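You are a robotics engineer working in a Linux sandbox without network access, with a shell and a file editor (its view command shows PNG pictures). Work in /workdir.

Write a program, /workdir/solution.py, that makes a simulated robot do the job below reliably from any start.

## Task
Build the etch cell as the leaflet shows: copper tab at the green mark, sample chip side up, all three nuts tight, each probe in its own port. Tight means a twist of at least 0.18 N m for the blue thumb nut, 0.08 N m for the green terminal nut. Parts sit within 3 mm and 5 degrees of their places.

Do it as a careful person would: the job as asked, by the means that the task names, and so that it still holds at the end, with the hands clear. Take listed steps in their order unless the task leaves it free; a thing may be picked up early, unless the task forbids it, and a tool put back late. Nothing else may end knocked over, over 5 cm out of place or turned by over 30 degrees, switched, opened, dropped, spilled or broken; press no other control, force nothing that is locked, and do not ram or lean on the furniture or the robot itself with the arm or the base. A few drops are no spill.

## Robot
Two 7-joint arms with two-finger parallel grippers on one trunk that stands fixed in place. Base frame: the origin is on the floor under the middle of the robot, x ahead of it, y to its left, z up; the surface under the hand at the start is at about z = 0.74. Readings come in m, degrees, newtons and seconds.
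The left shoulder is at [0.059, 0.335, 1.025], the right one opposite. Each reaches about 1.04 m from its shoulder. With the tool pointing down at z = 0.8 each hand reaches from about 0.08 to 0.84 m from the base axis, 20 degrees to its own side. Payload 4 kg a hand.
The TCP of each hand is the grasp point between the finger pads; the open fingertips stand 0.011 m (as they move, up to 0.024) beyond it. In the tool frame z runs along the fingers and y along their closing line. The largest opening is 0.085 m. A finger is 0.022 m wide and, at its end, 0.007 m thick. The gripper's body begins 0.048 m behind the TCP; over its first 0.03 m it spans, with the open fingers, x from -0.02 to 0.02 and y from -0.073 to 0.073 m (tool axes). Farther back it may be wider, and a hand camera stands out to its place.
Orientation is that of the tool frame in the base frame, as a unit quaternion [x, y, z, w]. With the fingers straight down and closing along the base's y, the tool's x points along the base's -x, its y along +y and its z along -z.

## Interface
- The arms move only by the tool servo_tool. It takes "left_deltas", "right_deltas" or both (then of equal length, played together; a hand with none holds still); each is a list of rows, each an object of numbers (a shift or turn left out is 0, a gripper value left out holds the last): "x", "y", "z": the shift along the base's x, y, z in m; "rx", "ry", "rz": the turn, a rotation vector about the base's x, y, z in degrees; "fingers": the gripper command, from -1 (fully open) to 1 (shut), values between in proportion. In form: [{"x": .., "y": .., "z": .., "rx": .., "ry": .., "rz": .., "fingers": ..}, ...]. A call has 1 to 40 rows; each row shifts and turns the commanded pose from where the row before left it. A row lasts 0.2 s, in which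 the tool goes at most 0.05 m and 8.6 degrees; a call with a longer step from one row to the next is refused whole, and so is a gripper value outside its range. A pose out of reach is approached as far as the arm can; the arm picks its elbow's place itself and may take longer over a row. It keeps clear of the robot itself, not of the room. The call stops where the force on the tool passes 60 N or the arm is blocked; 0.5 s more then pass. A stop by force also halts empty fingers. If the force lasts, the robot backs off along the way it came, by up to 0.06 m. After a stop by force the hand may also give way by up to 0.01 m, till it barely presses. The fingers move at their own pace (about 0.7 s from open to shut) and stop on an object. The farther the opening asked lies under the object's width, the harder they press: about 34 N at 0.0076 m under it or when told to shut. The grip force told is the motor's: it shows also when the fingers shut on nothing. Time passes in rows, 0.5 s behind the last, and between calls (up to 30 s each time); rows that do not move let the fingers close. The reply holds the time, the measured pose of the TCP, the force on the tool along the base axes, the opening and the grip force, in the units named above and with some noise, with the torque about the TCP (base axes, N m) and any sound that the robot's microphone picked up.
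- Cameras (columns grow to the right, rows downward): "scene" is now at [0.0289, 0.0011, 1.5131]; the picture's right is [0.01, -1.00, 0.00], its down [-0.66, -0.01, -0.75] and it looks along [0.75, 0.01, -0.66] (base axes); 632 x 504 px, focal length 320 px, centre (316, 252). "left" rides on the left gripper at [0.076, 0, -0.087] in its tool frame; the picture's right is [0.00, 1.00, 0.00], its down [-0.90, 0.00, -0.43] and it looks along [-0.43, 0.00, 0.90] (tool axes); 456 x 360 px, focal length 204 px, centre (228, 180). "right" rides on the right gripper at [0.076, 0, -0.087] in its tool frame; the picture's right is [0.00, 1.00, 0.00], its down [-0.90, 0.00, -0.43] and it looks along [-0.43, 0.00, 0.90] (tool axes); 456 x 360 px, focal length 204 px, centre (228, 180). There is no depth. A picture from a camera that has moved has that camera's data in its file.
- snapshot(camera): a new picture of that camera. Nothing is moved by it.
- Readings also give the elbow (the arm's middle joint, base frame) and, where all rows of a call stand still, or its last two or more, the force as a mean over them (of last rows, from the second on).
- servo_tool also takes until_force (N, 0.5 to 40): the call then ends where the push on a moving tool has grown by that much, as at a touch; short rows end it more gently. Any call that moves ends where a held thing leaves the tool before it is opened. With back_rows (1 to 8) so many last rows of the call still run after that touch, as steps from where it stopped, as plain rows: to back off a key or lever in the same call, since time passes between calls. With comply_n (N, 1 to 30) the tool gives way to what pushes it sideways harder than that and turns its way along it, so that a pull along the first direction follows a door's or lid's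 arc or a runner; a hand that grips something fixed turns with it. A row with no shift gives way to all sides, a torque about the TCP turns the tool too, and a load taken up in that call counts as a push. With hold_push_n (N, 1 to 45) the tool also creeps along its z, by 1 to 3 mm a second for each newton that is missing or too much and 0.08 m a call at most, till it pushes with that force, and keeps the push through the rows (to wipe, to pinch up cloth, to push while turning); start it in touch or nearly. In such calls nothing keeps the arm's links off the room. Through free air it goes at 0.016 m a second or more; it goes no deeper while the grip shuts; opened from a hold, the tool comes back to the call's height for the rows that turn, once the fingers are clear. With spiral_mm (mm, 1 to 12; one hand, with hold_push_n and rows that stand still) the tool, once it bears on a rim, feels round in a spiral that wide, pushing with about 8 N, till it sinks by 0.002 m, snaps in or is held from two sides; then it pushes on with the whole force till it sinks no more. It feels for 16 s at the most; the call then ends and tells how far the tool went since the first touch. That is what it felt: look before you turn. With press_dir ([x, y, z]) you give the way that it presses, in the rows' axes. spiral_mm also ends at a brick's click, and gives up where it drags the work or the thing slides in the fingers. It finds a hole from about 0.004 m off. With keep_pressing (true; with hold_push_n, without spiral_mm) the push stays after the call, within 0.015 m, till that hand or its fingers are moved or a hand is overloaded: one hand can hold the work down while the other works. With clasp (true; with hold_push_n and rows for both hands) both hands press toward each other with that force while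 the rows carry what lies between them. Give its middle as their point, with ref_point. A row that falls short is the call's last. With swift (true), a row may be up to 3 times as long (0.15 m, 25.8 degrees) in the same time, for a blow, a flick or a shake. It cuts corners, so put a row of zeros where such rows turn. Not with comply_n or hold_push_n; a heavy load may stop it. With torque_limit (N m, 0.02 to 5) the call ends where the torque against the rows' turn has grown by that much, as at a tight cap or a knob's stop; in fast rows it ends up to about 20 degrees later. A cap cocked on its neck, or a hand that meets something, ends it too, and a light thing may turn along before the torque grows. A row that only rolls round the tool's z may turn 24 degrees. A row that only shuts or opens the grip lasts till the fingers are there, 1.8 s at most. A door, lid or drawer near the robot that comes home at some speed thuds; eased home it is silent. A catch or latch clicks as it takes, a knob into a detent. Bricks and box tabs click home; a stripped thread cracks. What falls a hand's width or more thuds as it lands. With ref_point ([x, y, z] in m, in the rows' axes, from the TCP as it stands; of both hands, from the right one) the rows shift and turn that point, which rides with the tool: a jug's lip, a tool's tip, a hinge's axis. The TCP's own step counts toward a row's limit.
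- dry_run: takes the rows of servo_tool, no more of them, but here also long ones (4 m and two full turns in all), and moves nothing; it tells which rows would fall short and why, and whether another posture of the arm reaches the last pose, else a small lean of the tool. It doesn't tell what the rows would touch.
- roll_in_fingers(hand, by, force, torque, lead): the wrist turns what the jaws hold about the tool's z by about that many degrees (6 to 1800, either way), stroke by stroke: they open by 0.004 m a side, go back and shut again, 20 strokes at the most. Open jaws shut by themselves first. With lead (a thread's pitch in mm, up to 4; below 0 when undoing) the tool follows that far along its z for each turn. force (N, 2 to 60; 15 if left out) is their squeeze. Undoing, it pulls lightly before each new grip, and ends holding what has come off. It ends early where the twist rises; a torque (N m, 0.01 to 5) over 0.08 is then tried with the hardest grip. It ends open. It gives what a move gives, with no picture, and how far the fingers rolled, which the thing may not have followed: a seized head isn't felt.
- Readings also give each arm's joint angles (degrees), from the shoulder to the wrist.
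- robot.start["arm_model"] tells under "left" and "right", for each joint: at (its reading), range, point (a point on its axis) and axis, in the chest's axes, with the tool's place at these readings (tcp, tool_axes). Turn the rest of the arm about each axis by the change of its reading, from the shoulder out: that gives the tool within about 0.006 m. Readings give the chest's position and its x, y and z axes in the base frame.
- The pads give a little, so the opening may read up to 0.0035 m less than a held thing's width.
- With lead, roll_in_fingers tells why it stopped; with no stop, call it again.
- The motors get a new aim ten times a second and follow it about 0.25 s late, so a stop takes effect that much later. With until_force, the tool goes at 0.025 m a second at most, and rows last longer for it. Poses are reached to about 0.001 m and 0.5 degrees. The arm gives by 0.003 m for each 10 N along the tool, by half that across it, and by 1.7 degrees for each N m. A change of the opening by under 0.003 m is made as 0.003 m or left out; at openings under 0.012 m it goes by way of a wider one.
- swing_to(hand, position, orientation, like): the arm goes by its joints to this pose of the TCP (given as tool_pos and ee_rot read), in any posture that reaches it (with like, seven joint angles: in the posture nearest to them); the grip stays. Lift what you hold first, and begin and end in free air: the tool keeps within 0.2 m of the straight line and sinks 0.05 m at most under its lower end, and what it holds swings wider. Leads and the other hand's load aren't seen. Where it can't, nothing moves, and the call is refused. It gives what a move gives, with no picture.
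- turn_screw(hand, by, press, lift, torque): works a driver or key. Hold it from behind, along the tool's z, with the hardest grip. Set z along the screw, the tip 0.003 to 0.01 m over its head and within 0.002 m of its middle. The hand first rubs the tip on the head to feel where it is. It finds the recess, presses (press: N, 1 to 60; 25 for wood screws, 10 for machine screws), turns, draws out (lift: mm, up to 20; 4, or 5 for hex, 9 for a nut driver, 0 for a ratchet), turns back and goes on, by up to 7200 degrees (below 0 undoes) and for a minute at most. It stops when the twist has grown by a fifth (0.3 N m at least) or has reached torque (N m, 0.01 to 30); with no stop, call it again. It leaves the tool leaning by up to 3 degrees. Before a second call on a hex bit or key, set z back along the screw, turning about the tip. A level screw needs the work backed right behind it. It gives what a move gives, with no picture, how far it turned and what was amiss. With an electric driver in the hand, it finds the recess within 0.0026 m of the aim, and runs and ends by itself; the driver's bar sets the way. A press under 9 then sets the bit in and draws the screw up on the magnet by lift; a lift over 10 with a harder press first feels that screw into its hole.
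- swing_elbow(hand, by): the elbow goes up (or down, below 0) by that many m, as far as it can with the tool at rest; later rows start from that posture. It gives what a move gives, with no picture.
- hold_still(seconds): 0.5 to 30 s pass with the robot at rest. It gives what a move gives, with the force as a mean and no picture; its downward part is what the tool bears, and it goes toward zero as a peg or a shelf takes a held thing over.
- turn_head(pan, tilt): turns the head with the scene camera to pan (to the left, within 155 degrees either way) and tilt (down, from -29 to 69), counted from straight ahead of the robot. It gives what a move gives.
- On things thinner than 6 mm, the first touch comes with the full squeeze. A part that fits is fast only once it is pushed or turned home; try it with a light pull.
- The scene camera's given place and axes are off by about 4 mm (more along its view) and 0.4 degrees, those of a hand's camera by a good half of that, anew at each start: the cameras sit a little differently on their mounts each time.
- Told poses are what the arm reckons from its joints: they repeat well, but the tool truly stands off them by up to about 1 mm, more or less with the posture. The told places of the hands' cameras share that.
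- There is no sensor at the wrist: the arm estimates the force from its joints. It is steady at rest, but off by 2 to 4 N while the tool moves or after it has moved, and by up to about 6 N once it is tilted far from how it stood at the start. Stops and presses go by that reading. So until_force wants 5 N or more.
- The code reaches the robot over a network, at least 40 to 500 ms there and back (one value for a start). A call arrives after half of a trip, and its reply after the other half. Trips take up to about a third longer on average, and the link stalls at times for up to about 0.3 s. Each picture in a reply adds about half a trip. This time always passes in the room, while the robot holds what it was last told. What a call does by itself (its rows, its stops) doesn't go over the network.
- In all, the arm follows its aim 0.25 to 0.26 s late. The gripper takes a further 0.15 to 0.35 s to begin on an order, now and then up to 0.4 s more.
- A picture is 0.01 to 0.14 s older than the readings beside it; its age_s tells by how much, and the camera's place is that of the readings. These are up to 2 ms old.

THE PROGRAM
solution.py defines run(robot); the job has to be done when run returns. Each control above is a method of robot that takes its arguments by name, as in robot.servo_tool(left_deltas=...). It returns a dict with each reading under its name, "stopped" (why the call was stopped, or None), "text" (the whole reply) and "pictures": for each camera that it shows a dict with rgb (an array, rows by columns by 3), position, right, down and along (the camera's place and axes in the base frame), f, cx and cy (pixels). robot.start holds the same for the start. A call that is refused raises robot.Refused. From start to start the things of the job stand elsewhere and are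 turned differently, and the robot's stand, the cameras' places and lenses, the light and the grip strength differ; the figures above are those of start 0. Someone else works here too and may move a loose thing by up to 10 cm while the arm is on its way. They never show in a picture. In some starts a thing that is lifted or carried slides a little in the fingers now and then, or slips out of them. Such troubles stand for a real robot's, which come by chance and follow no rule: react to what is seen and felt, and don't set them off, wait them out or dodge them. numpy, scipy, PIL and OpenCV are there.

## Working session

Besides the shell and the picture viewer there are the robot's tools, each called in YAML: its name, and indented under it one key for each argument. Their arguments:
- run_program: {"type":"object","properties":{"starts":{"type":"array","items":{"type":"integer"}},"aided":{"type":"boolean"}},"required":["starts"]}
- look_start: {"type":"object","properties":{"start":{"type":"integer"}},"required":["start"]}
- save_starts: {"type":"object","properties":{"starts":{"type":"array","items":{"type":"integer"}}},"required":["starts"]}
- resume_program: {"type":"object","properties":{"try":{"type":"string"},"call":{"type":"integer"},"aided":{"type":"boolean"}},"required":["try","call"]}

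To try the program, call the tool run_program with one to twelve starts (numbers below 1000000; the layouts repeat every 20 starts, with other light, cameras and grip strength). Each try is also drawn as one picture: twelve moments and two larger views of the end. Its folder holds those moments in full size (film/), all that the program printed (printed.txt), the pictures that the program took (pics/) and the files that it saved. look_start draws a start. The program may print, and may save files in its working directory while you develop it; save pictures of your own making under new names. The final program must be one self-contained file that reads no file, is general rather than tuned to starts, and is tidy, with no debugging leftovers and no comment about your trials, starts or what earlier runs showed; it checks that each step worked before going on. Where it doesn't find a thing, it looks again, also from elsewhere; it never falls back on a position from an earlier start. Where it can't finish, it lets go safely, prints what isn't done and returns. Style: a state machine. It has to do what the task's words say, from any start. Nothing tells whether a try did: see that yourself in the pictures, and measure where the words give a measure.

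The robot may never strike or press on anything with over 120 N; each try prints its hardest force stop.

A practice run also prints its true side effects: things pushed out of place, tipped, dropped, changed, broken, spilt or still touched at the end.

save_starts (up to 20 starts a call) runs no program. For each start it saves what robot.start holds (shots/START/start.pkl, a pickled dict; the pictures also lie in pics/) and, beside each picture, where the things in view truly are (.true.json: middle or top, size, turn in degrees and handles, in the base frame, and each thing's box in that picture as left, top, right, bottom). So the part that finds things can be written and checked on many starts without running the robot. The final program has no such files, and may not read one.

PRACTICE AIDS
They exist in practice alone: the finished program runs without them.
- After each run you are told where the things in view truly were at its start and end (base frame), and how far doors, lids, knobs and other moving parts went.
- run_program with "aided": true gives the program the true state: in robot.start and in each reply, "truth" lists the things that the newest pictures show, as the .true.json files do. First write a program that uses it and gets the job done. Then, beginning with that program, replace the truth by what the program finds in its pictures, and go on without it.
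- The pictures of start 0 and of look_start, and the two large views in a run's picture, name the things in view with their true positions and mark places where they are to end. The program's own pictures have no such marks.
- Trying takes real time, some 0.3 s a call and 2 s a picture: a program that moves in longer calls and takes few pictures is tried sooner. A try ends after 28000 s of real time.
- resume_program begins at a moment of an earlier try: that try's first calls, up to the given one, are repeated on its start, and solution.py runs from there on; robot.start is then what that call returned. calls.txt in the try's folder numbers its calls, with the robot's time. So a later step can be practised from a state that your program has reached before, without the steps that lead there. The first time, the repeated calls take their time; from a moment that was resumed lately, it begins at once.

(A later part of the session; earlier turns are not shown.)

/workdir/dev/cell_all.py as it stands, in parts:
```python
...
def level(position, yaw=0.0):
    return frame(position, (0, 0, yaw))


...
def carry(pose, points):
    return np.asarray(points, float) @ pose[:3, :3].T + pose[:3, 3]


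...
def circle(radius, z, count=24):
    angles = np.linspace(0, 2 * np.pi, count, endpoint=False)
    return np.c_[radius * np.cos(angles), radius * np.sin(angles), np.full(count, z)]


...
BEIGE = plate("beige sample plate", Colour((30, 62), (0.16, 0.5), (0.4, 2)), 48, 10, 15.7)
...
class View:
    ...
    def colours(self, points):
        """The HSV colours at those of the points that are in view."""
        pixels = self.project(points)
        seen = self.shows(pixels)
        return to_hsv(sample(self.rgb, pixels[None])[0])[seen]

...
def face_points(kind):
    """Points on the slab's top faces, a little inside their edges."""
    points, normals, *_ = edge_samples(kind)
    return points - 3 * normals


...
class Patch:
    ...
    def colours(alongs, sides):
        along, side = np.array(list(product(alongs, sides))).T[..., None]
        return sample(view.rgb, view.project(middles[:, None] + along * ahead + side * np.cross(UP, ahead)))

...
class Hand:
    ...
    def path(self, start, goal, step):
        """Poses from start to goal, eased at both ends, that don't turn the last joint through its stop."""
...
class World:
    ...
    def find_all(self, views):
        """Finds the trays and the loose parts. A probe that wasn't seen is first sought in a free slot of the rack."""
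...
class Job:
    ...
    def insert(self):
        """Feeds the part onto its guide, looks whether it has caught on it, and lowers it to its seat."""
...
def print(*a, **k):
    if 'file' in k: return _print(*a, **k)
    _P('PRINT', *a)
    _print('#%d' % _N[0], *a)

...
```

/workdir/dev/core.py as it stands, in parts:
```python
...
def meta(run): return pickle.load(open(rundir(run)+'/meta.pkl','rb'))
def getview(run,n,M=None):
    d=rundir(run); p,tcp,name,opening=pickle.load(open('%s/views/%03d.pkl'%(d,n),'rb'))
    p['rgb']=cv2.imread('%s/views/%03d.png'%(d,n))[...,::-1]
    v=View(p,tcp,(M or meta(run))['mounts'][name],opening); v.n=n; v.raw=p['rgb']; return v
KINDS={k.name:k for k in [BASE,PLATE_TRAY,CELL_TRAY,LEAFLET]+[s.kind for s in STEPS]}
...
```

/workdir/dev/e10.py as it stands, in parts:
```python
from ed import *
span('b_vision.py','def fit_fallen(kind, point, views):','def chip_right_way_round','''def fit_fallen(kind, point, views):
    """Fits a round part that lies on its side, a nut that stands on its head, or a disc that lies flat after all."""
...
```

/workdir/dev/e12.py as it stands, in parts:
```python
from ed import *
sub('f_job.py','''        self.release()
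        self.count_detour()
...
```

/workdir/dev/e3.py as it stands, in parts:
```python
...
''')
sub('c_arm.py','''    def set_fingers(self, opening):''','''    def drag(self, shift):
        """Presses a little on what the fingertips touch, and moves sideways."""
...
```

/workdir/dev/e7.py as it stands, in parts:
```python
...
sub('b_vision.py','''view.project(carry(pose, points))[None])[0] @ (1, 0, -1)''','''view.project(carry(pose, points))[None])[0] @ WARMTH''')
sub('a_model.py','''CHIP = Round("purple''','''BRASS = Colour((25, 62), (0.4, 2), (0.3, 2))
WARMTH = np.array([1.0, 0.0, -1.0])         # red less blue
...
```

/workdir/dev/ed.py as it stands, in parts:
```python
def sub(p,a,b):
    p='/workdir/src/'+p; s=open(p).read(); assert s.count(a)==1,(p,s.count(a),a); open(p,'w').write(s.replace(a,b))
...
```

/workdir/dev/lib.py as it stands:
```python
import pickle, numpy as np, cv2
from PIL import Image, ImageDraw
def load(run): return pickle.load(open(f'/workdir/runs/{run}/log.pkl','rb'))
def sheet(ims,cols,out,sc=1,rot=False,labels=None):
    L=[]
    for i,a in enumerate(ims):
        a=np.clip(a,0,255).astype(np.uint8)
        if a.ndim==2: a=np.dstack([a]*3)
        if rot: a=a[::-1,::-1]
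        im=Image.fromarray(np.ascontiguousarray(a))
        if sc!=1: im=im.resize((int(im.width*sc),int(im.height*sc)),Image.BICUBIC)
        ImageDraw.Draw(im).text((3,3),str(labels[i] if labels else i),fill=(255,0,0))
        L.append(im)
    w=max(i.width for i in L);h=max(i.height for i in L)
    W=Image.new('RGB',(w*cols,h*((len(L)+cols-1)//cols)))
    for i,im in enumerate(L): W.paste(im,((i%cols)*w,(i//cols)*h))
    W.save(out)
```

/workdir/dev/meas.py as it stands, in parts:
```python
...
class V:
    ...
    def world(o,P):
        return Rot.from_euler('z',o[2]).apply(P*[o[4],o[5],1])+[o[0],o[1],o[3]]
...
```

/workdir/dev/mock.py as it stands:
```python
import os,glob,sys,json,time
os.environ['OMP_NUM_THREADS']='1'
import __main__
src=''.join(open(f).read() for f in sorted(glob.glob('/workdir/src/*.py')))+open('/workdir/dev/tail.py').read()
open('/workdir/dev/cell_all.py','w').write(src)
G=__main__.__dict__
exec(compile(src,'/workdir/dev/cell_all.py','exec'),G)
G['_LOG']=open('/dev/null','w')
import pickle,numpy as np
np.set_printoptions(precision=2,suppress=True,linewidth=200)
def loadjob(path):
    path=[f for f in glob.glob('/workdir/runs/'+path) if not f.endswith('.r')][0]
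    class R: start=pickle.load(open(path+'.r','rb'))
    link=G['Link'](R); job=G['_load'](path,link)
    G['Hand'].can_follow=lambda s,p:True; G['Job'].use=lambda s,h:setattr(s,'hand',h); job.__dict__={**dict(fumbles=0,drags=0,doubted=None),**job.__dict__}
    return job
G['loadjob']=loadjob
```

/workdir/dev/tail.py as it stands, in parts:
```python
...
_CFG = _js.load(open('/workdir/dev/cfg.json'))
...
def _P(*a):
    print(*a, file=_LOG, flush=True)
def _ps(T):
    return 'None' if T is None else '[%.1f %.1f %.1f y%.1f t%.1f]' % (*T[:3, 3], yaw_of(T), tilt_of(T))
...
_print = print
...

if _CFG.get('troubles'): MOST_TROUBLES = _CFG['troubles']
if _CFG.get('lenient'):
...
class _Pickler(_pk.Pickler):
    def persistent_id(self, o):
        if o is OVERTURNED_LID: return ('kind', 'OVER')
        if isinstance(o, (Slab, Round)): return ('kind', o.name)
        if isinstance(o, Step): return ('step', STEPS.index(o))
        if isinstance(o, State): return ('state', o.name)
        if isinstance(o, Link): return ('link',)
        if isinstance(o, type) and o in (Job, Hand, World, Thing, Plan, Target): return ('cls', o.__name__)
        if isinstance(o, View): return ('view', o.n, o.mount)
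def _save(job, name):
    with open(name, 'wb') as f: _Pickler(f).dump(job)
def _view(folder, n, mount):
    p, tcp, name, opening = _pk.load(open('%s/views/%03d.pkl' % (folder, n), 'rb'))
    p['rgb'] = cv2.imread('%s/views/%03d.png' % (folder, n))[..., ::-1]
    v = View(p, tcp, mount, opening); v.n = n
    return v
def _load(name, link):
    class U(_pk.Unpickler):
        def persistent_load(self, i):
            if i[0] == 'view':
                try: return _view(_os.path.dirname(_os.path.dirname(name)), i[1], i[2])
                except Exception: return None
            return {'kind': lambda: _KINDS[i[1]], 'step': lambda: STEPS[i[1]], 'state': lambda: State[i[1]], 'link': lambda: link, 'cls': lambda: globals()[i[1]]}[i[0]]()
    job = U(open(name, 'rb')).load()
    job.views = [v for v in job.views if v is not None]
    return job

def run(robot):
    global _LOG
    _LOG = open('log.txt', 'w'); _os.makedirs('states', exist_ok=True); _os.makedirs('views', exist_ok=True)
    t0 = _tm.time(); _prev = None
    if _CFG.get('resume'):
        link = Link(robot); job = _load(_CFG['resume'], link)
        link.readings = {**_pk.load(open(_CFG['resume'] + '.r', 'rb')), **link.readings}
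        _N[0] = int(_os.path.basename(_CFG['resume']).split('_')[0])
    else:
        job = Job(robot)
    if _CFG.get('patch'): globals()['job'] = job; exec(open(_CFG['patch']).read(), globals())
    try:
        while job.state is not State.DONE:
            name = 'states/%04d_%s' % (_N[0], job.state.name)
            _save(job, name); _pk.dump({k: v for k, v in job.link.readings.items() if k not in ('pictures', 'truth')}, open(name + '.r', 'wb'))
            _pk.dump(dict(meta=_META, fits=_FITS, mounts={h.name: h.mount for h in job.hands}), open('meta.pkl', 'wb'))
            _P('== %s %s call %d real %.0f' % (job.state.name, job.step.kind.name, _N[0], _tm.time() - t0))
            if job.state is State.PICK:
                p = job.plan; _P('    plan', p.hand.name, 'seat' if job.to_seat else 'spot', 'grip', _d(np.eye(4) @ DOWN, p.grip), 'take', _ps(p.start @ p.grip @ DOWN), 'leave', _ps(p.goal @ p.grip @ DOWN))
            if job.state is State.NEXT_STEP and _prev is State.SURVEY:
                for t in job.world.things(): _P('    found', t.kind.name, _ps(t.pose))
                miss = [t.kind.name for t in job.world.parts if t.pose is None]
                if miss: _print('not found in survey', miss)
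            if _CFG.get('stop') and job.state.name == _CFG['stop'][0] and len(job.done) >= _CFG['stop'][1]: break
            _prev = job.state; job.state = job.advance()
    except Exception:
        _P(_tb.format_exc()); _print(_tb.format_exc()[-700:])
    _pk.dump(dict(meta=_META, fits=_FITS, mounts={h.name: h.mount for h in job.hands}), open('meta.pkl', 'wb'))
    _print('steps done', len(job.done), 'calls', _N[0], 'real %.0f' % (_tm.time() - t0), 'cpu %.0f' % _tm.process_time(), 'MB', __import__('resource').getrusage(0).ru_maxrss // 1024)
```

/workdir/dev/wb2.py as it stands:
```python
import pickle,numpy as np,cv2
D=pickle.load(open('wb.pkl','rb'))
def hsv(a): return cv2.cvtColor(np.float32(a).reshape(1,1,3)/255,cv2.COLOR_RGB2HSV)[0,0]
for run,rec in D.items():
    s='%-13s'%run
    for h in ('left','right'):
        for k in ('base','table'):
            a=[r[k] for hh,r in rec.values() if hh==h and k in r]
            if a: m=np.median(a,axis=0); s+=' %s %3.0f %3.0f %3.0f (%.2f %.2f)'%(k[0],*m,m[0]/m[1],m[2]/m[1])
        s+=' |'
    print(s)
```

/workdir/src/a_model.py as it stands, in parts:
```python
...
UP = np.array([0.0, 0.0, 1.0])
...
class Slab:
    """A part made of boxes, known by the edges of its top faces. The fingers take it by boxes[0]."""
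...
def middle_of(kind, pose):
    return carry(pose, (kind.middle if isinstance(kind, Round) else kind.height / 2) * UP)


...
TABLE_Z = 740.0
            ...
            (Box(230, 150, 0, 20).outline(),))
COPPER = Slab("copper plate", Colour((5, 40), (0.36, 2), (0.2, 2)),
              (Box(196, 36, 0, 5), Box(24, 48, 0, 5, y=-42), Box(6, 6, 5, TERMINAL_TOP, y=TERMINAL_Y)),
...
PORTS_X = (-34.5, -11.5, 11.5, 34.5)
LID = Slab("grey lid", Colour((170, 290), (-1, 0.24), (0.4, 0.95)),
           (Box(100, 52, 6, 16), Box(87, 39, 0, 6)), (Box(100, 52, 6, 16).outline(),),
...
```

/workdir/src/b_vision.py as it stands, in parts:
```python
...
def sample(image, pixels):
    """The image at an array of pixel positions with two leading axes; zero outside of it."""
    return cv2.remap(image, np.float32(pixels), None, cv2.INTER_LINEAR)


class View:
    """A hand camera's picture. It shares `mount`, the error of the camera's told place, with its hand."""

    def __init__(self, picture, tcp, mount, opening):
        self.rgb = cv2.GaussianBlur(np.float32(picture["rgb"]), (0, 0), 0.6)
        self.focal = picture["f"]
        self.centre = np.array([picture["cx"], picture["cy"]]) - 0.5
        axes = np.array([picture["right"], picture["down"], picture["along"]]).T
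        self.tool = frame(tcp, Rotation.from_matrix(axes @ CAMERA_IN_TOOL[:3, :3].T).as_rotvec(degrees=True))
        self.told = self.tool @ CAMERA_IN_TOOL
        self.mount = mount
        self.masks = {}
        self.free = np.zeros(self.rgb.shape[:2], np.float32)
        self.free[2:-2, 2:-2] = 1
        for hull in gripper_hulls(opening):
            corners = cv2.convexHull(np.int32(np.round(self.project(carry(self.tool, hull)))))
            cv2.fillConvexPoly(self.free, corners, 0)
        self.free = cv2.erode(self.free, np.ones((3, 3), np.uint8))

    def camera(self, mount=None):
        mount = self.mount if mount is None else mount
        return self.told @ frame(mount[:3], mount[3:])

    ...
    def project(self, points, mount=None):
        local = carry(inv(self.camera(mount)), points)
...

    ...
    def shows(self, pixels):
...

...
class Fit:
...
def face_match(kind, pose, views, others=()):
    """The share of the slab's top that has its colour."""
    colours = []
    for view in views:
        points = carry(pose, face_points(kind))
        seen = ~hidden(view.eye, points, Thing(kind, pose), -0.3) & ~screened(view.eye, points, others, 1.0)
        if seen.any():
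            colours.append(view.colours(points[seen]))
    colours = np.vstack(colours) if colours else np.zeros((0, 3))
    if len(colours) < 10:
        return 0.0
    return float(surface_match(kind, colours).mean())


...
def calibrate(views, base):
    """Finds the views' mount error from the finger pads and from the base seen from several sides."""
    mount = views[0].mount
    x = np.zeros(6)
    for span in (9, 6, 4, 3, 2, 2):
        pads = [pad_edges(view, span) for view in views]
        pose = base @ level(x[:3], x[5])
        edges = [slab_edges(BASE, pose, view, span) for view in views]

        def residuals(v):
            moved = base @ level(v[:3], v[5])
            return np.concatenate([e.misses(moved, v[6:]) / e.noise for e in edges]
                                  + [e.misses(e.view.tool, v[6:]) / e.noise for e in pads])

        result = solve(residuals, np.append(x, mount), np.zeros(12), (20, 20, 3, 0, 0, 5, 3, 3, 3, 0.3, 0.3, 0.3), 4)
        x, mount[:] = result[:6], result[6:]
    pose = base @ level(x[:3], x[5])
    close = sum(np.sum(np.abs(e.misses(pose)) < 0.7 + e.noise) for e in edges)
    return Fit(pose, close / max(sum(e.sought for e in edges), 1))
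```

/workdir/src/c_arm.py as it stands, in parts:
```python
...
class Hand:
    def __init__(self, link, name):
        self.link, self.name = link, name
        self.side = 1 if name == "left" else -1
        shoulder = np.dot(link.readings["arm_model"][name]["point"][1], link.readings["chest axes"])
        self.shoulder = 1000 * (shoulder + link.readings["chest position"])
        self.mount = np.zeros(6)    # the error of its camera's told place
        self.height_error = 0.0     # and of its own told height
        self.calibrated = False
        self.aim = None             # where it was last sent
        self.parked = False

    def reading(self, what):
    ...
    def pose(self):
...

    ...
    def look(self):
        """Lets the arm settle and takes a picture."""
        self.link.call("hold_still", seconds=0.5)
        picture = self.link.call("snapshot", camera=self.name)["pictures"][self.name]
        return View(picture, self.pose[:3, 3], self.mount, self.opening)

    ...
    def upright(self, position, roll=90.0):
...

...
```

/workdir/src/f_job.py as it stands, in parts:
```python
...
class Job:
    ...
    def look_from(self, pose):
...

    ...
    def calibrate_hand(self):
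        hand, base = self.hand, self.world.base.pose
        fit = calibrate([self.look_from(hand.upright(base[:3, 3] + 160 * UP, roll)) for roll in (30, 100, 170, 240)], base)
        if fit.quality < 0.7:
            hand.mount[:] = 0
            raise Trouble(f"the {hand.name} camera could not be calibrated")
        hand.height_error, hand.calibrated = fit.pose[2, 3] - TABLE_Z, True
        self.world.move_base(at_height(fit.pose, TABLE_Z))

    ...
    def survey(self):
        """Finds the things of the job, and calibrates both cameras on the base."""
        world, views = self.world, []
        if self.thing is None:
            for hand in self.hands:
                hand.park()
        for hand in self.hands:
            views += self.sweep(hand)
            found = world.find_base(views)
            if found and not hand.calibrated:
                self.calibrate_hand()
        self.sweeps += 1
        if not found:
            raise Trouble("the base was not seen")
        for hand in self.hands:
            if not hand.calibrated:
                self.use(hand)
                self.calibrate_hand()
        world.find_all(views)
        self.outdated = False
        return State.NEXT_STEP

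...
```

```bash
cd /workdir/dev; sed -i '1s/.*/import mock,glob,os,collections,pickle/' wb.py; time python3 wb.py; python3 wb2.py
```

```text
018_start20   b  99 114 127 (0.87 1.11) t 210 208 189 (1.01 0.91) | b 106 120 134 (0.89 1.12) t 214 209 187 (1.03 0.90) |
018_start21   b  90 104 114 (0.87 1.10) t 214 208 186 (1.03 0.89) | b 101 118 128 (0.86 1.09) t 223 221 195 (1.01 0.88) |
018_start22   b  95 106 118 (0.90 1.11) t 226 212 187 (1.06 0.88) | b 105 119 132 (0.89 1.11) t 225 218 195 (1.03 0.89) |
018_start23   b  88 104 121 (0.84 1.15) t 210 212 192 (0.99 0.91) | b 106 117 125 (0.91 1.07) t 225 213 183 (1.06 0.86) |
018_start25   b 102 114 125 (0.90 1.10) t 223 213 189 (1.05 0.89) | b 116 129 144 (0.90 1.11) t 247 237 211 (1.04 0.89) |
018_start26   b 101 114 121 (0.88 1.06) t 225 222 191 (1.02 0.86) | b 113 123 129 (0.92 1.05) t 230 218 186 (1.06 0.85) |
018_start35   b 104 118 129 (0.88 1.09) t 205 201 181 (1.02 0.90) | b 105 116 128 (0.90 1.10) t 217 205 178 (1.06 0.87) |
018_start39   b 107 120 130 (0.89 1.08) t 232 222 194 (1.04 0.87) | b 102 119 133 (0.85 1.11) t 214 216 194 (0.99 0.90) |
019_start101  b 101 113 122 (0.89 1.08) t 215 210 184 (1.03 0.88) | b 103 116 124 (0.89 1.07) t 222 214 184 (1.03 0.86) |
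019_start104  b  91 103 113 (0.88 1.10) t 205 201 177 (1.02 0.88) | b  96 104 112 (0.92 1.07) t 196 182 157 (1.07 0.86) |
019_start105  b 111 120 124 (0.92 1.03) t 239 227 191 (1.05 0.84) | b 106 118 127 (0.89 1.07) t 221 215 186 (1.03 0.87) |
019_start106  b  86 100 113 (0.86 1.13) t 206 203 183 (1.01 0.90) | b  93 113 130 (0.82 1.16) t 202 208 191 (0.97 0.92) |
019_start108  b  99 113 126 (0.87 1.12) t 214 210 190 (1.02 0.91) | b 115 135 152 (0.86 1.13) t 236 235 213 (1.00 0.90) |
019_start109  b 112 123 130 (0.91 1.05) t 254 241 207 (1.05 0.86) | b  95 105 109 (0.90 1.03) t 217 208 173 (1.04 0.83) |
019_start110  b  97 112 124 (0.87 1.11) t 222 216 192 (1.03 0.89) | b  86 105 122 (0.82 1.16) t 194 201 186 (0.96 0.92) |
019_start111  b  95 106 115 (0.90 1.08) t 219 210 184 (1.04 0.88) | b 102 117 127 (0.87 1.09) t 211 211 185 (1.00 0.88) |
019_start112  b 101 112 118 (0.90 1.05) t 233 223 189 (1.04 0.85) | b 107 128 142 (0.84 1.11) t 218 223 202 (0.98 0.91) |
019_start113  b  95 110 121 (0.86 1.10) t 205 206 183 (1.00 0.89) | b 105 121 132 (0.87 1.10) t 216 215 190 (1.01 0.88) |
019_start114  b  98 111 122 (0.88 1.10) t 219 214 192 (1.02 0.90) | b 100 113 122 (0.89 1.09) t 210 203 178 (1.03 0.88) |
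019_start118  b  91 108 122 (0.84 1.12) t 214 216 195 (0.99 0.90) | b  96 108 121 (0.88 1.11) t 199 194 172 (1.03 0.89) |
020_start101  b 101 113 122 (0.89 1.07) t 216 210 184 (1.03 0.87) | b 103 115 124 (0.89 1.08) t 222 214 184 (1.04 0.86) |
020_start102  b 110 125 136 (0.88 1.09) t 255 254 226 (1.00 0.89) | b 107 115 125 (0.93 1.09) t 226 209 184 (1.08 0.88) |
020_start104  b  91 103 113 (0.88 1.09) t 206 200 176 (1.03 0.88) | b  97 105 113 (0.92 1.08) t 196 183 157 (1.07 0.86) |
020_start105  b 110 119 124 (0.92 1.04) t 235 223 188 (1.06 0.84) | b 106 118 127 (0.90 1.07) t 219 213 183 (1.03 0.86) |
020_start106  b  85  99 112 (0.85 1.13) t 206 204 182 (1.01 0.90) | b  93 113 130 (0.82 1.16) t 202 208 191 (0.97 0.92) |
020_start108  b  99 112 126 (0.88 1.12) t 214 210 190 (1.02 0.91) | b 115 135 152 (0.86 1.13) t 235 234 212 (1.00 0.90) |
020_start110  b  97 111 124 (0.87 1.11) t 221 216 192 (1.03 0.89) | b  86 105 122 (0.82 1.16) t 196 203 186 (0.97 0.92) |
020_start112  b 101 112 117 (0.90 1.05) t 233 223 189 (1.04 0.85) | b 107 128 142 (0.84 1.11) t 219 223 202 (0.98 0.91) |
020_start113  b  95 110 121 (0.87 1.10) t 205 205 183 (1.00 0.89) | b 105 121 133 (0.87 1.10) t 217 216 190 (1.01 0.88) |
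020_start115  b 113 122 130 (0.92 1.07) t 242 227 195 (1.07 0.86) | b 102 114 126 (0.90 1.10) t 214 207 183 (1.04 0.88) |
020_start118  b  91 109 122 (0.84 1.12) t 214 216 195 (0.99 0.90) | b  95 108 120 (0.88 1.11) t 199 193 170 (1.03 0.88) |
021_start40   b  99 107 117 (0.92 1.09) t 214 199 176 (1.07 0.88) | b  97 111 124 (0.87 1.12) t 204 200 180 (1.02 0.90) |
021_start41   b  92 105 114 (0.88 1.09) t 213 211 187 (1.01 0.89) | b 105 120 131 (0.87 1.09) t 221 218 192 (1.01 0.88) |
021_start43   b 101 119 134 (0.85 1.12) t 223 225 204 (0.99 0.91) | b  96 108 117 (0.89 1.09) t 212 205 178 (1.03 0.87) |
021_start44   b  88 106 124 (0.83 1.17) t 199 202 190 (0.98 0.94) | b  95 107 125 (0.89 1.18) t 205 197 185 (1.04 0.94) |
021_start45   b 107 115 121 (0.93 1.05) t 233 217 187 (1.08 0.86) | b 100 114 126 (0.87 1.10) t 207 204 181 (1.01 0.89) |
021_start46   b  93 109 121 (0.86 1.12) t 212 208 186 (1.02 0.89) | b 117 134 147 (0.88 1.10) t 253 249 220 (1.01 0.88) |
021_start48   b  87 100 113 (0.87 1.13) t 193 189 170 (1.02 0.90) | b  94 110 125 (0.86 1.13) t 194 191 172 (1.02 0.90) |
021_start49   b  82  90  97 (0.91 1.08) t 190 180 156 (1.05 0.87) | b 104 119 132 (0.88 1.12) t 213 209 187 (1.02 0.89) |
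021_start50   b  96 110 121 (0.87 1.10) t 217 211 187 (1.03 0.89) | b  92 109 123 (0.85 1.13) t 196 195 179 (1.00 0.92) |
021_start52   b  92 110 127 (0.84 1.15) t 208 212 195 (0.98 0.92) | b 105 118 131 (0.89 1.11) t 218 210 189 (1.04 0.90) |
021_start57   b  93 104 111 (0.89 1.07) t 211 204 174 (1.04 0.85) | b 108 125 138 (0.86 1.11) t 224 225 202 (0.99 0.90) |
021_start58   b  94 107 118 (0.88 1.10) t 219 213 188 (1.03 0.88) | b 106 117 126 (0.90 1.08) t 216 208 181 (1.04 0.87) |
022_start60   b  99 117 129 (0.84 1.10) t 217 220 197 (0.98 0.90) | b  95 110 119 (0.87 1.08) t 189 186 163 (1.02 0.88) |
022_start62   b  96 111 125 (0.86 1.13) t 217 214 194 (1.01 0.90) | b 105 119 130 (0.88 1.09) t 224 217 193 (1.03 0.89) |
022_start66   b 104 111 120 (0.93 1.08) t 233 216 189 (1.08 0.88) | b 107 120 132 (0.90 1.11) t 238 228 204 (1.04 0.89) |
022_start67   b  83  97 108 (0.86 1.12) t 192 191 171 (1.01 0.89) | b  90  99 107 (0.91 1.08) t 190 182 157 (1.04 0.87) |
022_start71   b  94 107 118 (0.88 1.10) t 211 204 178 (1.04 0.87) | b  99 112 122 (0.88 1.09) t 210 203 176 (1.03 0.86) |
022_start72   b 115 135 152 (0.85 1.12) t 252 253 234 (1.00 0.93) | b  95 109 120 (0.87 1.10) t 211 205 182 (1.03 0.89) |
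022_start73   b 101 115 125 (0.88 1.09) t 228 223 198 (1.02 0.89) | b  98 110 116 (0.89 1.06) t 211 203 173 (1.04 0.85) |
022_start74   b 105 120 135 (0.88 1.12) t 250 243 219 (1.03 0.90) | b  88 104 118 (0.84 1.14) t 188 188 170 (1.00 0.91) |
022_start75   b  97 111 122 (0.88 1.10) t 220 214 190 (1.03 0.89) | b  95 108 118 (0.88 1.09) t 200 195 171 (1.03 0.87) |
022_start76   b 105 117 129 (0.89 1.10) t 236 226 197 (1.04 0.87) | b  80  90  99 (0.89 1.10) t 171 164 143 (1.04 0.87) |
022_start77   b 111 127 135 (0.88 1.06) t 254 251 216 (1.01 0.86) | b 102 117 127 (0.87 1.09) t 214 212 187 (1.01 0.88) |
022_start79   b 100 114 128 (0.87 1.12) t 230 229 208 (1.00 0.91) | b  94 106 118 (0.89 1.11) t 200 191 169 (1.04 0.88) |
023_start100  b 108 116 121 (0.93 1.04) t 234 221 189 (1.06 0.85) | b 100 112 123 (0.89 1.09) t 195 190 168 (1.02 0.89) |
023_start107  b  91 101 110 (0.90 1.09) t 209 201 177 (1.04 0.88) | b 103 114 123 (0.91 1.09) t 212 204 180 (1.04 0.88) |
024_start120  b  96 111 120 (0.87 1.08) t 209 205 181 (1.02 0.88) | b 106 121 132 (0.88 1.09) t 225 219 194 (1.03 0.88) |
024_start121  b 106 119 128 (0.90 1.08) t 229 219 193 (1.04 0.88) | b 104 118 128 (0.88 1.08) t 231 227 199 (1.02 0.87) |
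024_start122  b  93 110 122 (0.84 1.11) t 218 224 202 (0.97 0.90) | b 102 113 122 (0.90 1.08) t 216 209 182 (1.03 0.87) |
024_start123  b  98 112 121 (0.87 1.08) t 219 215 190 (1.02 0.89) | b  96 109 120 (0.88 1.10) t 197 191 169 (1.03 0.88) |
024_start125  b  95 109 120 (0.87 1.10) t 221 218 191 (1.02 0.88) | b  72  84  94 (0.85 1.11) t 159 159 142 (1.00 0.89) |
024_start127  b  89 105 117 (0.85 1.12) t 203 202 181 (1.01 0.89) | b  97 109 119 (0.89 1.10) t 203 197 173 (1.03 0.88) |
024_start128  b  97 107 112 (0.90 1.04) t 212 201 172 (1.05 0.85) | b  90 103 112 (0.87 1.09) t 186 184 161 (1.01 0.88) |
024_start131  b 111 123 134 (0.90 1.09) t 232 221 197 (1.05 0.89) | b 100 117 132 (0.86 1.13) t 214 213 194 (1.00 0.91) |
024_start133  b  96 113 127 (0.85 1.13) t 217 215 193 (1.01 0.90) | b  98 118 132 (0.84 1.12) t 219 223 201 (0.98 0.90) |
024_start134  b 107 123 135 (0.87 1.10) t 230 223 199 (1.03 0.89) | b 121 138 152 (0.88 1.11) t 255 253 229 (1.00 0.90) |
024_start136  b  95 105 114 (0.91 1.09) t 217 207 180 (1.05 0.87) | b  94 103 110 (0.91 1.06) t 200 189 162 (1.05 0.86) |
024_start137  b  98 108 113 (0.91 1.05) t 227 216 184 (1.05 0.85) | b 110 124 134 (0.89 1.08) t 218 214 187 (1.02 0.87) |
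026_start141  b  85  95 104 (0.89 1.09) t 191 186 164 (1.03 0.88) | b 101 129 147 (0.79 1.14) t 207 225 208 (0.92 0.92) |
026_start143  b  69  79  90 (0.87 1.14) t 166 162 148 (1.02 0.91) | b  99 119 137 (0.83 1.14) t 208 212 196 (0.98 0.93) |
026_start146  b 105 117 127 (0.90 1.09) t 239 230 207 (1.04 0.90) | b  98 110 122 (0.89 1.11) t 207 203 184 (1.02 0.90) |
026_start149  b 100 111 119 (0.90 1.07) t 223 214 187 (1.04 0.87) | b  94 106 116 (0.88 1.09) t 200 195 173 (1.03 0.89) |
026_start152  b 104 117 127 (0.89 1.08) t 232 226 198 (1.02 0.87) | b  99 114 126 (0.86 1.10) t 208 206 183 (1.01 0.89) |
026_start153  b 103 114 123 (0.90 1.08) t 218 210 187 (1.04 0.89) | b  93 111 124 (0.84 1.12) t 187 192 175 (0.97 0.91) |
026_start156  b 104 113 120 (0.92 1.07) t 222 214 186 (1.04 0.87) | b 110 120 127 (0.92 1.06) t 220 208 179 (1.06 0.86) |
028_start161  b  91 105 115 (0.86 1.09) t 219 215 186 (1.02 0.87) | b 107 120 131 (0.89 1.09) t 216 208 182 (1.04 0.88) |
028_start163  b  89 105 117 (0.84 1.11) t 204 205 185 (0.99 0.90) | b 110 124 135 (0.89 1.09) t 214 205 182 (1.04 0.89) |
028_start165  b  89 109 125 (0.82 1.15) t 201 207 190 (0.97 0.92) | b  98 110 121 (0.90 1.10) t 205 195 173 (1.05 0.89) |
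028_start167  b 100 118 136 (0.85 1.16) t 227 227 210 (1.00 0.92) | b 112 131 145 (0.85 1.11) t 211 211 192 (1.00 0.91) |
028_start169  b  94 107 119 (0.88 1.11) t 221 213 189 (1.03 0.88) | b 102 115 126 (0.89 1.10) t 214 206 183 (1.04 0.89) |
028_start171  b  94 108 119 (0.87 1.10) t 215 212 188 (1.01 0.89) | b  95 108 117 (0.88 1.09) t 202 195 169 (1.04 0.87) |
028_start173  b 102 113 120 (0.90 1.06) t 229 218 188 (1.05 0.86) | b 118 130 135 (0.91 1.03) t 238 228 193 (1.05 0.85) |
028_start177  b  91 105 115 (0.87 1.10) t 208 204 183 (1.02 0.90) | b  96 112 124 (0.86 1.11) t 204 202 181 (1.01 0.90) |
031_start80   b 102 115 126 (0.88 1.10) t 226 221 198 (1.02 0.90) | b 111 121 132 (0.92 1.10) t 228 215 192 (1.06 0.89) |
031_start83   b 120 135 149 (0.89 1.10) t 255 254 228 (1.00 0.90) | b 110 123 133 (0.89 1.09) t 227 219 191 (1.04 0.87) |
031_start84   b  94 104 114 (0.90 1.09) t 206 198 175 (1.04 0.88) | b 101 112 120 (0.90 1.07) t 210 199 169 (1.06 0.85) |
031_start85   b  77 101 119 (0.77 1.18) t 177 194 183 (0.91 0.94) | b  99 120 135 (0.83 1.13) t 210 217 198 (0.97 0.91) |
031_start86   b  91 104 114 (0.87 1.10) t 209 203 179 (1.03 0.88) | b 106 118 126 (0.90 1.07) t 229 218 188 (1.05 0.86) |
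031_start88   b  99 112 122 (0.89 1.08) t 214 208 183 (1.03 0.88) | b 109 124 135 (0.88 1.09) t 212 208 181 (1.02 0.87) |
031_start89   b  98 112 125 (0.87 1.12) t 224 218 194 (1.03 0.89) | b  97 107 119 (0.90 1.11) t 200 190 168 (1.06 0.89) |
031_start90   b 100 114 125 (0.88 1.10) t 224 218 193 (1.03 0.88) | b 115 132 146 (0.87 1.10) t 235 233 207 (1.01 0.89) |
031_start91   b 103 120 136 (0.86 1.14) t 226 225 206 (1.01 0.92) | b  95 115 134 (0.82 1.16) t 210 216 204 (0.97 0.94) |
031_start92   b  98 109 119 (0.90 1.09) t 221 212 188 (1.04 0.88) | b  98 110 118 (0.89 1.07) t 200 193 166 (1.03 0.86) |
031_start94   b 102 120 136 (0.85 1.14) t 221 223 204 (0.99 0.92) | b 104 119 130 (0.88 1.10) t 207 202 177 (1.02 0.88) |
031_start99   b  87 102 110 (0.86 1.09) t 196 197 175 (0.99 0.89) | b  98 107 111 (0.92 1.04) t 206 193 162 (1.07 0.84) |
real	0m22.776s
user	0m15.082s
sys	0m1.268s
```

```bash
cd /workdir/dev; cat > wb3.py <<'E'
import pickle,numpy as np,cv2,collections
D=pickle.load(open('wb.pkl','rb'))
def hsv(a): return cv2.cvtColor(np.float32(a).reshape(-1,1,3)/255,cv2.COLOR_RGB2HSV)[:,0]
A=collections.defaultdict(lambda:([],[]))
allb=[]
for run,rec in D.items():
    for h in ('left','right'):
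        b=[r['base'] for hh,r in rec.values() if hh==h and 'base' in r][-4:]
        b=np.median(b,axis=0); allb.append(b)
        g=np.array([100,114,125])/b; g/=min(1,g.min())
        for hh,r in rec.values():
            if hh==h:
                for k,c in r.items(): A[k][0].append(c); A[k][1].append((c*g).clip(0,255))
print(np.median(allb,axis=0))
q=[0.5,5,50,95,99.5]
for k,(a,b) in A.items():
    for t,x in (('raw',a),('bal',b)):
        x=hsv(np.array(x)); H=x[:,0]
        if 'red' in k: H=(H+180)%360+180
        print('%-20s %s %4d'%(k,t,len(x)),'H',np.percentile(H,q).round(),'S',np.percentile(x[:,1],q).round(2),'V',np.percentile(x[:,2],q).round(2))
E
python3 wb3.py; python3 - <<'E'
import sys; sys.path.insert(0,'/workdir/dev')
from core import *
M=meta('031_start85')
for n in (6,9,12):
    v=getview('031_start85',n,M)
    for nm,P in (('beige',carry(level((668,269,756),-87.3),face_points(BEIGE))),('chip',circle(10.5,757)+(525,182,0))):
        c=v.colours(P)
        if len(c): print(n,nm,np.median(c,axis=0))
E
```

```text
[102.69723  116.31975  127.003494]
base                 raw 1068 H [195. 201. 207. 211. 214.] S [0.1  0.13 0.2  0.28 0.32] V [0.34 0.39 0.48 0.58 0.64]
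base                 bal 1068 H [204. 205. 207. 208. 209.] S [0.17 0.19 0.2  0.24 0.25] V [0.36 0.42 0.5  0.59 0.65]
table                raw 1028 H [ 36.  40.  49.  79. 136.] S [0.06 0.08 0.14 0.19 0.21] V [0.64 0.73 0.84 0.98 1.  ]
table                bal 1028 H [45. 47. 53. 60. 63.] S [0.06 0.1  0.13 0.15 0.16] V [0.72 0.77 0.87 0.99 1.  ]
ptray                raw  595 H [ 28. 166. 178. 197. 259.] S [0.13 0.24 0.3  0.36 0.4 ] V [0.47 0.55 0.67 0.8  0.89]
ptray                bal  595 H [ 30. 172. 177. 197. 237.] S [0.15 0.24 0.3  0.34 0.37] V [0.53 0.58 0.7  0.82 0.9 ]
copper plate         raw  921 H [22. 23. 25. 33. 40.] S [0.38 0.5  0.64 0.71 0.73] V [0.38 0.45 0.7  0.98 1.  ]
copper plate         bal  921 H [23. 24. 26. 34. 45.] S [0.39 0.49 0.64 0.7  0.71] V [0.39 0.47 0.74 1.   1.  ]
beige sample plate   raw 1035 H [37. 40. 45. 55. 61.] S [0.15 0.18 0.24 0.29 0.32] V [0.58 0.67 0.79 0.96 1.  ]
beige sample plate   bal 1035 H [42. 43. 46. 51. 60.] S [0.17 0.2  0.23 0.26 0.28] V [0.65 0.7  0.82 0.97 1.  ]
purple chip sample   raw  817 H [247. 252. 257. 262. 266.] S [0.22 0.29 0.54 0.59 0.61] V [0.45 0.52 0.62 0.83 0.95]
purple chip sample   bal  817 H [251. 253. 257. 259. 260.] S [0.23 0.3  0.54 0.59 0.6 ] V [0.5  0.56 0.65 0.85 0.97]
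black seal plate     raw  946 H [102. 155. 201. 212. 234.] S [0.01 0.03 0.1  0.18 0.25] V [0.19 0.22 0.27 0.33 0.36]
black seal plate     bal  946 H [189. 192. 200. 207. 210.] S [0.06 0.08 0.1  0.13 0.14] V [0.21 0.23 0.29 0.34 0.37]
white cell body      raw 1122 H [ 16.  36. 139. 199. 278.] S [0.   0.   0.02 0.07 0.11] V [0.71 0.81 0.96 1.   1.  ]
white cell body      bal 1122 H [  0.   0. 171. 194. 240.] S [0.   0.   0.02 0.04 0.06] V [0.76 0.85 0.99 1.   1.  ]
green terminal nut   raw  361 H [ 60. 104. 134. 165. 204.] S [0.12 0.19 0.49 0.65 0.68] V [0.2  0.26 0.6  0.79 0.87]
green terminal nut   bal  361 H [ 65. 111. 134. 169. 202.] S [0.12 0.18 0.49 0.65 0.66] V [0.21 0.27 0.63 0.82 0.91]
grey lid             raw  972 H [158. 185. 203. 212. 221.] S [0.02 0.04 0.1  0.19 0.22] V [0.56 0.61 0.73 0.85 0.92]
grey lid             bal  972 H [196. 199. 203. 206. 207.] S [0.09 0.09 0.12 0.13 0.14] V [0.59 0.65 0.76 0.88 0.94]
yellow probe         raw  257 H [46. 48. 51. 55. 60.] S [0.23 0.6  0.73 0.79 0.81] V [0.63 0.71 0.86 0.99 0.99]
yellow probe         bal  257 H [48. 49. 52. 55. 59.] S [0.24 0.6  0.73 0.79 0.81] V [0.64 0.76 0.88 0.99 1.  ]
orange ring          raw  620 H [ 20.  22.  25.  29. 264.] S [0.11 0.52 0.63 0.74 0.77] V [0.19 0.69 0.86 0.97 1.  ]
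orange ring          bal  620 H [ 21.  23.  26.  30. 254.] S [0.09 0.52 0.62 0.73 0.76] V [0.19 0.74 0.88 0.99 1.  ]
blue thumb nut       raw  407 H [211. 218. 220. 223. 227.] S [0.4  0.46 0.64 0.72 0.76] V [0.48 0.65 0.84 0.97 0.99]
blue thumb nut       bal  407 H [213. 217. 220. 223. 227.] S [0.41 0.48 0.65 0.72 0.75] V [0.48 0.68 0.87 0.99 1.  ]
blue probe           raw  275 H [207. 220. 223. 233. 244.] S [0.27 0.42 0.66 0.73 0.75] V [0.46 0.53 0.66 0.79 0.89]
blue probe           bal  275 H [208. 220. 222. 233. 247.] S [0.28 0.42 0.67 0.73 0.74] V [0.51 0.56 0.69 0.82 0.89]
ctray                raw  531 H [163. 168. 176. 190. 204.] S [0.23 0.26 0.3  0.36 0.41] V [0.53 0.61 0.72 0.83 0.91]
ctray                bal  531 H [172. 174. 177. 190. 205.] S [0.27 0.29 0.3  0.33 0.45] V [0.6  0.64 0.74 0.85 0.92]
black probe          raw  272 H [ 16.  25.  66. 206. 302.] S [0.01 0.03 0.12 0.36 0.5 ] V [0.14 0.17 0.23 0.37 0.63]
black probe          bal  272 H [ 18.  26.  75. 203. 209.] S [0.01 0.04 0.1  0.35 0.53] V [0.17 0.18 0.24 0.39 0.68]
red probe            raw  219 H [361. 362. 365. 368. 374.] S [0.52 0.61 0.68 0.74 0.77] V [0.48 0.57 0.7  0.84 0.89]
red probe            bal  219 H [362. 363. 365. 369. 375.] S [0.51 0.62 0.67 0.74 0.75] V [0.55 0.59 0.71 0.84 0.9 ]
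6 beige [85.12  0.12  0.77]
6 chip [243.52   0.5    0.54]
9 beige [79.01  0.14  0.66]
9 chip [240.23   0.37   0.73]
12 beige [77.37  0.15  0.68]
12 chip [246.89   0.48   0.67]
```

```bash
cd /workdir; cp -r src src_bak_031; cd dev; cat ed.py; cat > e13.py <<'E'
from ed import *
sub('b_vision.py','''    """A hand camera's picture. It shares `mount`, the error of the camera's told place, with its hand."""

    def __init__(self, picture, tcp, mount, opening):
        self.rgb = cv2.GaussianBlur(np.float32(picture["rgb"]), (0, 0), 0.6)
''','''    """A hand camera's picture. It shares the camera's calibration, `mount` and `gains`, with its hand."""

    def __init__(self, picture, tcp, mount, gains, opening):
        self.raw = cv2.GaussianBlur(np.float32(picture["rgb"]), (0, 0), 0.6)
''')
sub('b_vision.py','''        self.mount = mount
        self.masks = {}
''','''        self.mount, self.gains = mount, gains
        self.balance()
''')
sub('b_vision.py','''    def camera(self, mount=None):
''','''    def balance(self):
        """Takes the camera's colour cast out of the picture, as far as it is known by now."""
        self.rgb, self.masks = np.minimum(self.raw * self.gains, 255), {}

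    def camera(self, mount=None):
''')
sub('b_vision.py','''    return Fit(pose, close / max(sum(e.sought for e in edges), 1))
''','''    return Fit(pose, close / max(sum(e.sought for e in edges), 1))


def white_balance(views, base):
    """The gains that give the bare base its true colour; none is under 1, so that white stays white."""
    points = carry(base, list(product(range(-60, 61, 15), range(-55, 56, 15), (20,))))
    colours = [sample(view.raw, pixels[None])[0][view.shows(pixels)] for view in views for pixels in [view.project(points)]]
    gains = BASE_RGB / np.median(np.vstack(colours), axis=0)
    return gains / min(1.0, gains.min())
''')
sub('a_model.py','''COPPER = Slab(''','''BASE_RGB = np.array([100.0, 113.5, 124.0])
COPPER = Slab(''')
sub('a_model.py','''(-1, 0.24), (0.4, 0.95))''','''(-1, 0.24), (0.4, 0.97))''')
sub('c_arm.py','''        self.mount = np.zeros(6)    # the error of its camera's told place
        self.height_error = 0.0     # and of its own told height
        self.calibrated = False
        self.aim = None             # where it was last sent
''','''        self.mount = np.zeros(6)                # the error of its camera's told place
        self.height_error = 0.0                 # and of its own told height
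        self.gains = np.ones(3, np.float32)     # for its camera's red, green and blue
        self.calibrated = False
        self.aim = None                         # where it was last sent
''')
sub('c_arm.py','self.mount, self.opening)','self.mount, self.gains, self.opening)')
sub('f_job.py','''        fit = calibrate([self.look_from(hand.upright(base[:3, 3] + 160 * UP, roll)) for roll in (30, 100, 170, 240)], base)
''','''        views = [self.look_from(hand.upright(base[:3, 3] + 160 * UP, roll)) for roll in (30, 100, 170, 240)]
        fit = calibrate(views, base)
''')
sub('f_job.py','''        hand.height_error, hand.calibrated = fit.pose[2, 3] - TABLE_Z, True
''','''        hand.gains[:] = white_balance(views, fit.pose)
        hand.height_error, hand.calibrated = fit.pose[2, 3] - TABLE_Z, True
''')
sub('f_job.py','''        world.find_all(views)
''','''        for view in views:
            view.balance()
        world.find_all(views)
''')
E
python3 e13.py
python3 - <<'E'
import re
p='/workdir/dev/tail.py'; s=open(p).read()
s=s.replace("return ('view', o.n, o.mount)","return ('view', o.n, o.mount, o.gains)")
s=s.replace("def _view(folder, n, mount):","def _view(folder, n, mount, gains=None):")
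s=s.replace("v = View(p, tcp, mount, opening); v.n = n","v = View(p, tcp, mount, np.ones(3, np.float32) if gains is None else gains, opening); v.n = n")
s=s.replace("i[1], i[2])\n","*i[1:])\n")
s=s.replace("    job.views = [v for v in job.views if v is not None]\n","    job.views = [v for v in job.views if v is not None]\n    for h in job.hands: h.__dict__.setdefault('gains', np.ones(3, np.float32))\n")
s=s.replace("mounts={h.name: h.mount for h in job.hands})","mounts={h.name: h.mount for h in job.hands}, gains={h.name: h.gains for h in job.hands})")
s=s.replace("if _CFG.get('troubles')","_wb = white_balance\ndef white_balance(views, base):\n    g = _wb(views, base); _P('    gains', np.round(g, 2)); return g\nif _CFG.get('troubles')",1)
open(p,'w').write(s)
p='/workdir/dev/core.py'; s=open(p).read()
s=s.replace("    v=View(p,tcp,(M or meta(run))['mounts'][name],opening); v.n=n; v.raw=p['rgb']; return v","    M=M or meta(run); v=View(p,tcp,M['mounts'][name],M.get('gains',{}).get(name,np.ones(3,np.float32)),opening); v.n=n; v.orig=p['rgb']; return v")
open(p,'w').write(s)
p='/workdir/dev/show.py'; s=open(p).read(); s=s.replace("v.raw","v.orig"); open(p,'w').write(s)
E
grep -ln "\.raw" *.py
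cat > t42.py <<'E'
# re-run the survey's find_all offline with white balance
import mock,glob,os,pickle,sys
for name in sys.argv[1:]:
    d='/workdir/runs/'+name
    st=sorted(glob.glob(d+'/states/*_NEXT_STEP'))[0]; job=loadjob(name+'/states/'+os.path.basename(st)); n0=int(os.path.basename(st)[:4]); w=job.world
    old=[(t.kind.name,t.pose) for t in w.parts]
    H={h.name:h for h in job.hands}; V={'left':[],'right':[]}
    for f in sorted(glob.glob(d+'/views/*.pkl')):
        n=int(os.path.basename(f)[:-4])
        if n<=n0: h=pickle.load(open(f,'rb'))[2]; V[h].append(_view(d,n,H[h].mount,H[h].gains))
    views=[]
    for h in H:
        H[h].gains[:]=white_balance(V[h][4:8],w.base.pose); views+=V[h][:4]
    for v in views: v.balance()
    w.find_all(views)
    msg=[]
    for t in w.parts:
        if t.pose is None: msg.append('MISSING '+t.kind.name); continue
        dd=[norm(middle_of(t.kind,t.pose)-middle_of(t.kind,p)) for k,p in old if k==t.kind.name and p is not None]
        if not dd or min(dd)>4: msg.append('NEW %s %s'%(t.kind.name,_ps(t.pose)))
    _print(name,[h.gains.round(2).tolist() for h in H.values()],'old missing',[k for k,p in old if p is None],msg,flush=True)
E
time python3 t42.py 031_start85 026_start141 026_start143 024_start134
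```

```text
def sub(p,a,b):
    p='/workdir/src/'+p; s=open(p).read(); assert s.count(a)==1,(p,s.count(a),a); open(p,'w').write(s.replace(a,b))
def span(p,a,b,new):
    p='/workdir/src/'+p; s=open(p).read(); assert s.count(a)==1,(p,s.count(a),a); i=s.index(a); j=s.index(b,i+1); open(p,'w').write(s[:i]+new+s[j:])
bp2.py
crop.py
crop2.py
e13.py
land.py
t12.py
t21.py
t32.py
t4.py
t9.py
tv.py
zoom.py
031_start85 [[1.25, 1.1100000143051147, 1.0299999713897705], [1.090000033378601, 1.0299999713897705, 1.0]] old missing ['beige sample plate', 'purple chip sample'] ['NEW beige sample plate [668.0 268.9 756.0 y92.6 t0.0]', 'NEW purple chip sample [525.0 180.9 748.0 y0.0 t0.0]']
026_start141 [[1.190000057220459, 1.2100000381469727, 1.2000000476837158], [1.149999976158142, 1.0399999618530273, 1.0]] old missing [] []
026_start143 [[1.399999976158142, 1.3899999856948853, 1.340000033378601], [1.090000033378601, 1.0499999523162842, 1.0]] old missing [] []
024_start134 [[1.0099999904632568, 1.0099999904632568, 1.0], [1.0, 1.0099999904632568, 1.0]] old missing [] []
real	2m4.379s
user	2m2.515s
sys	0m0.435s
```

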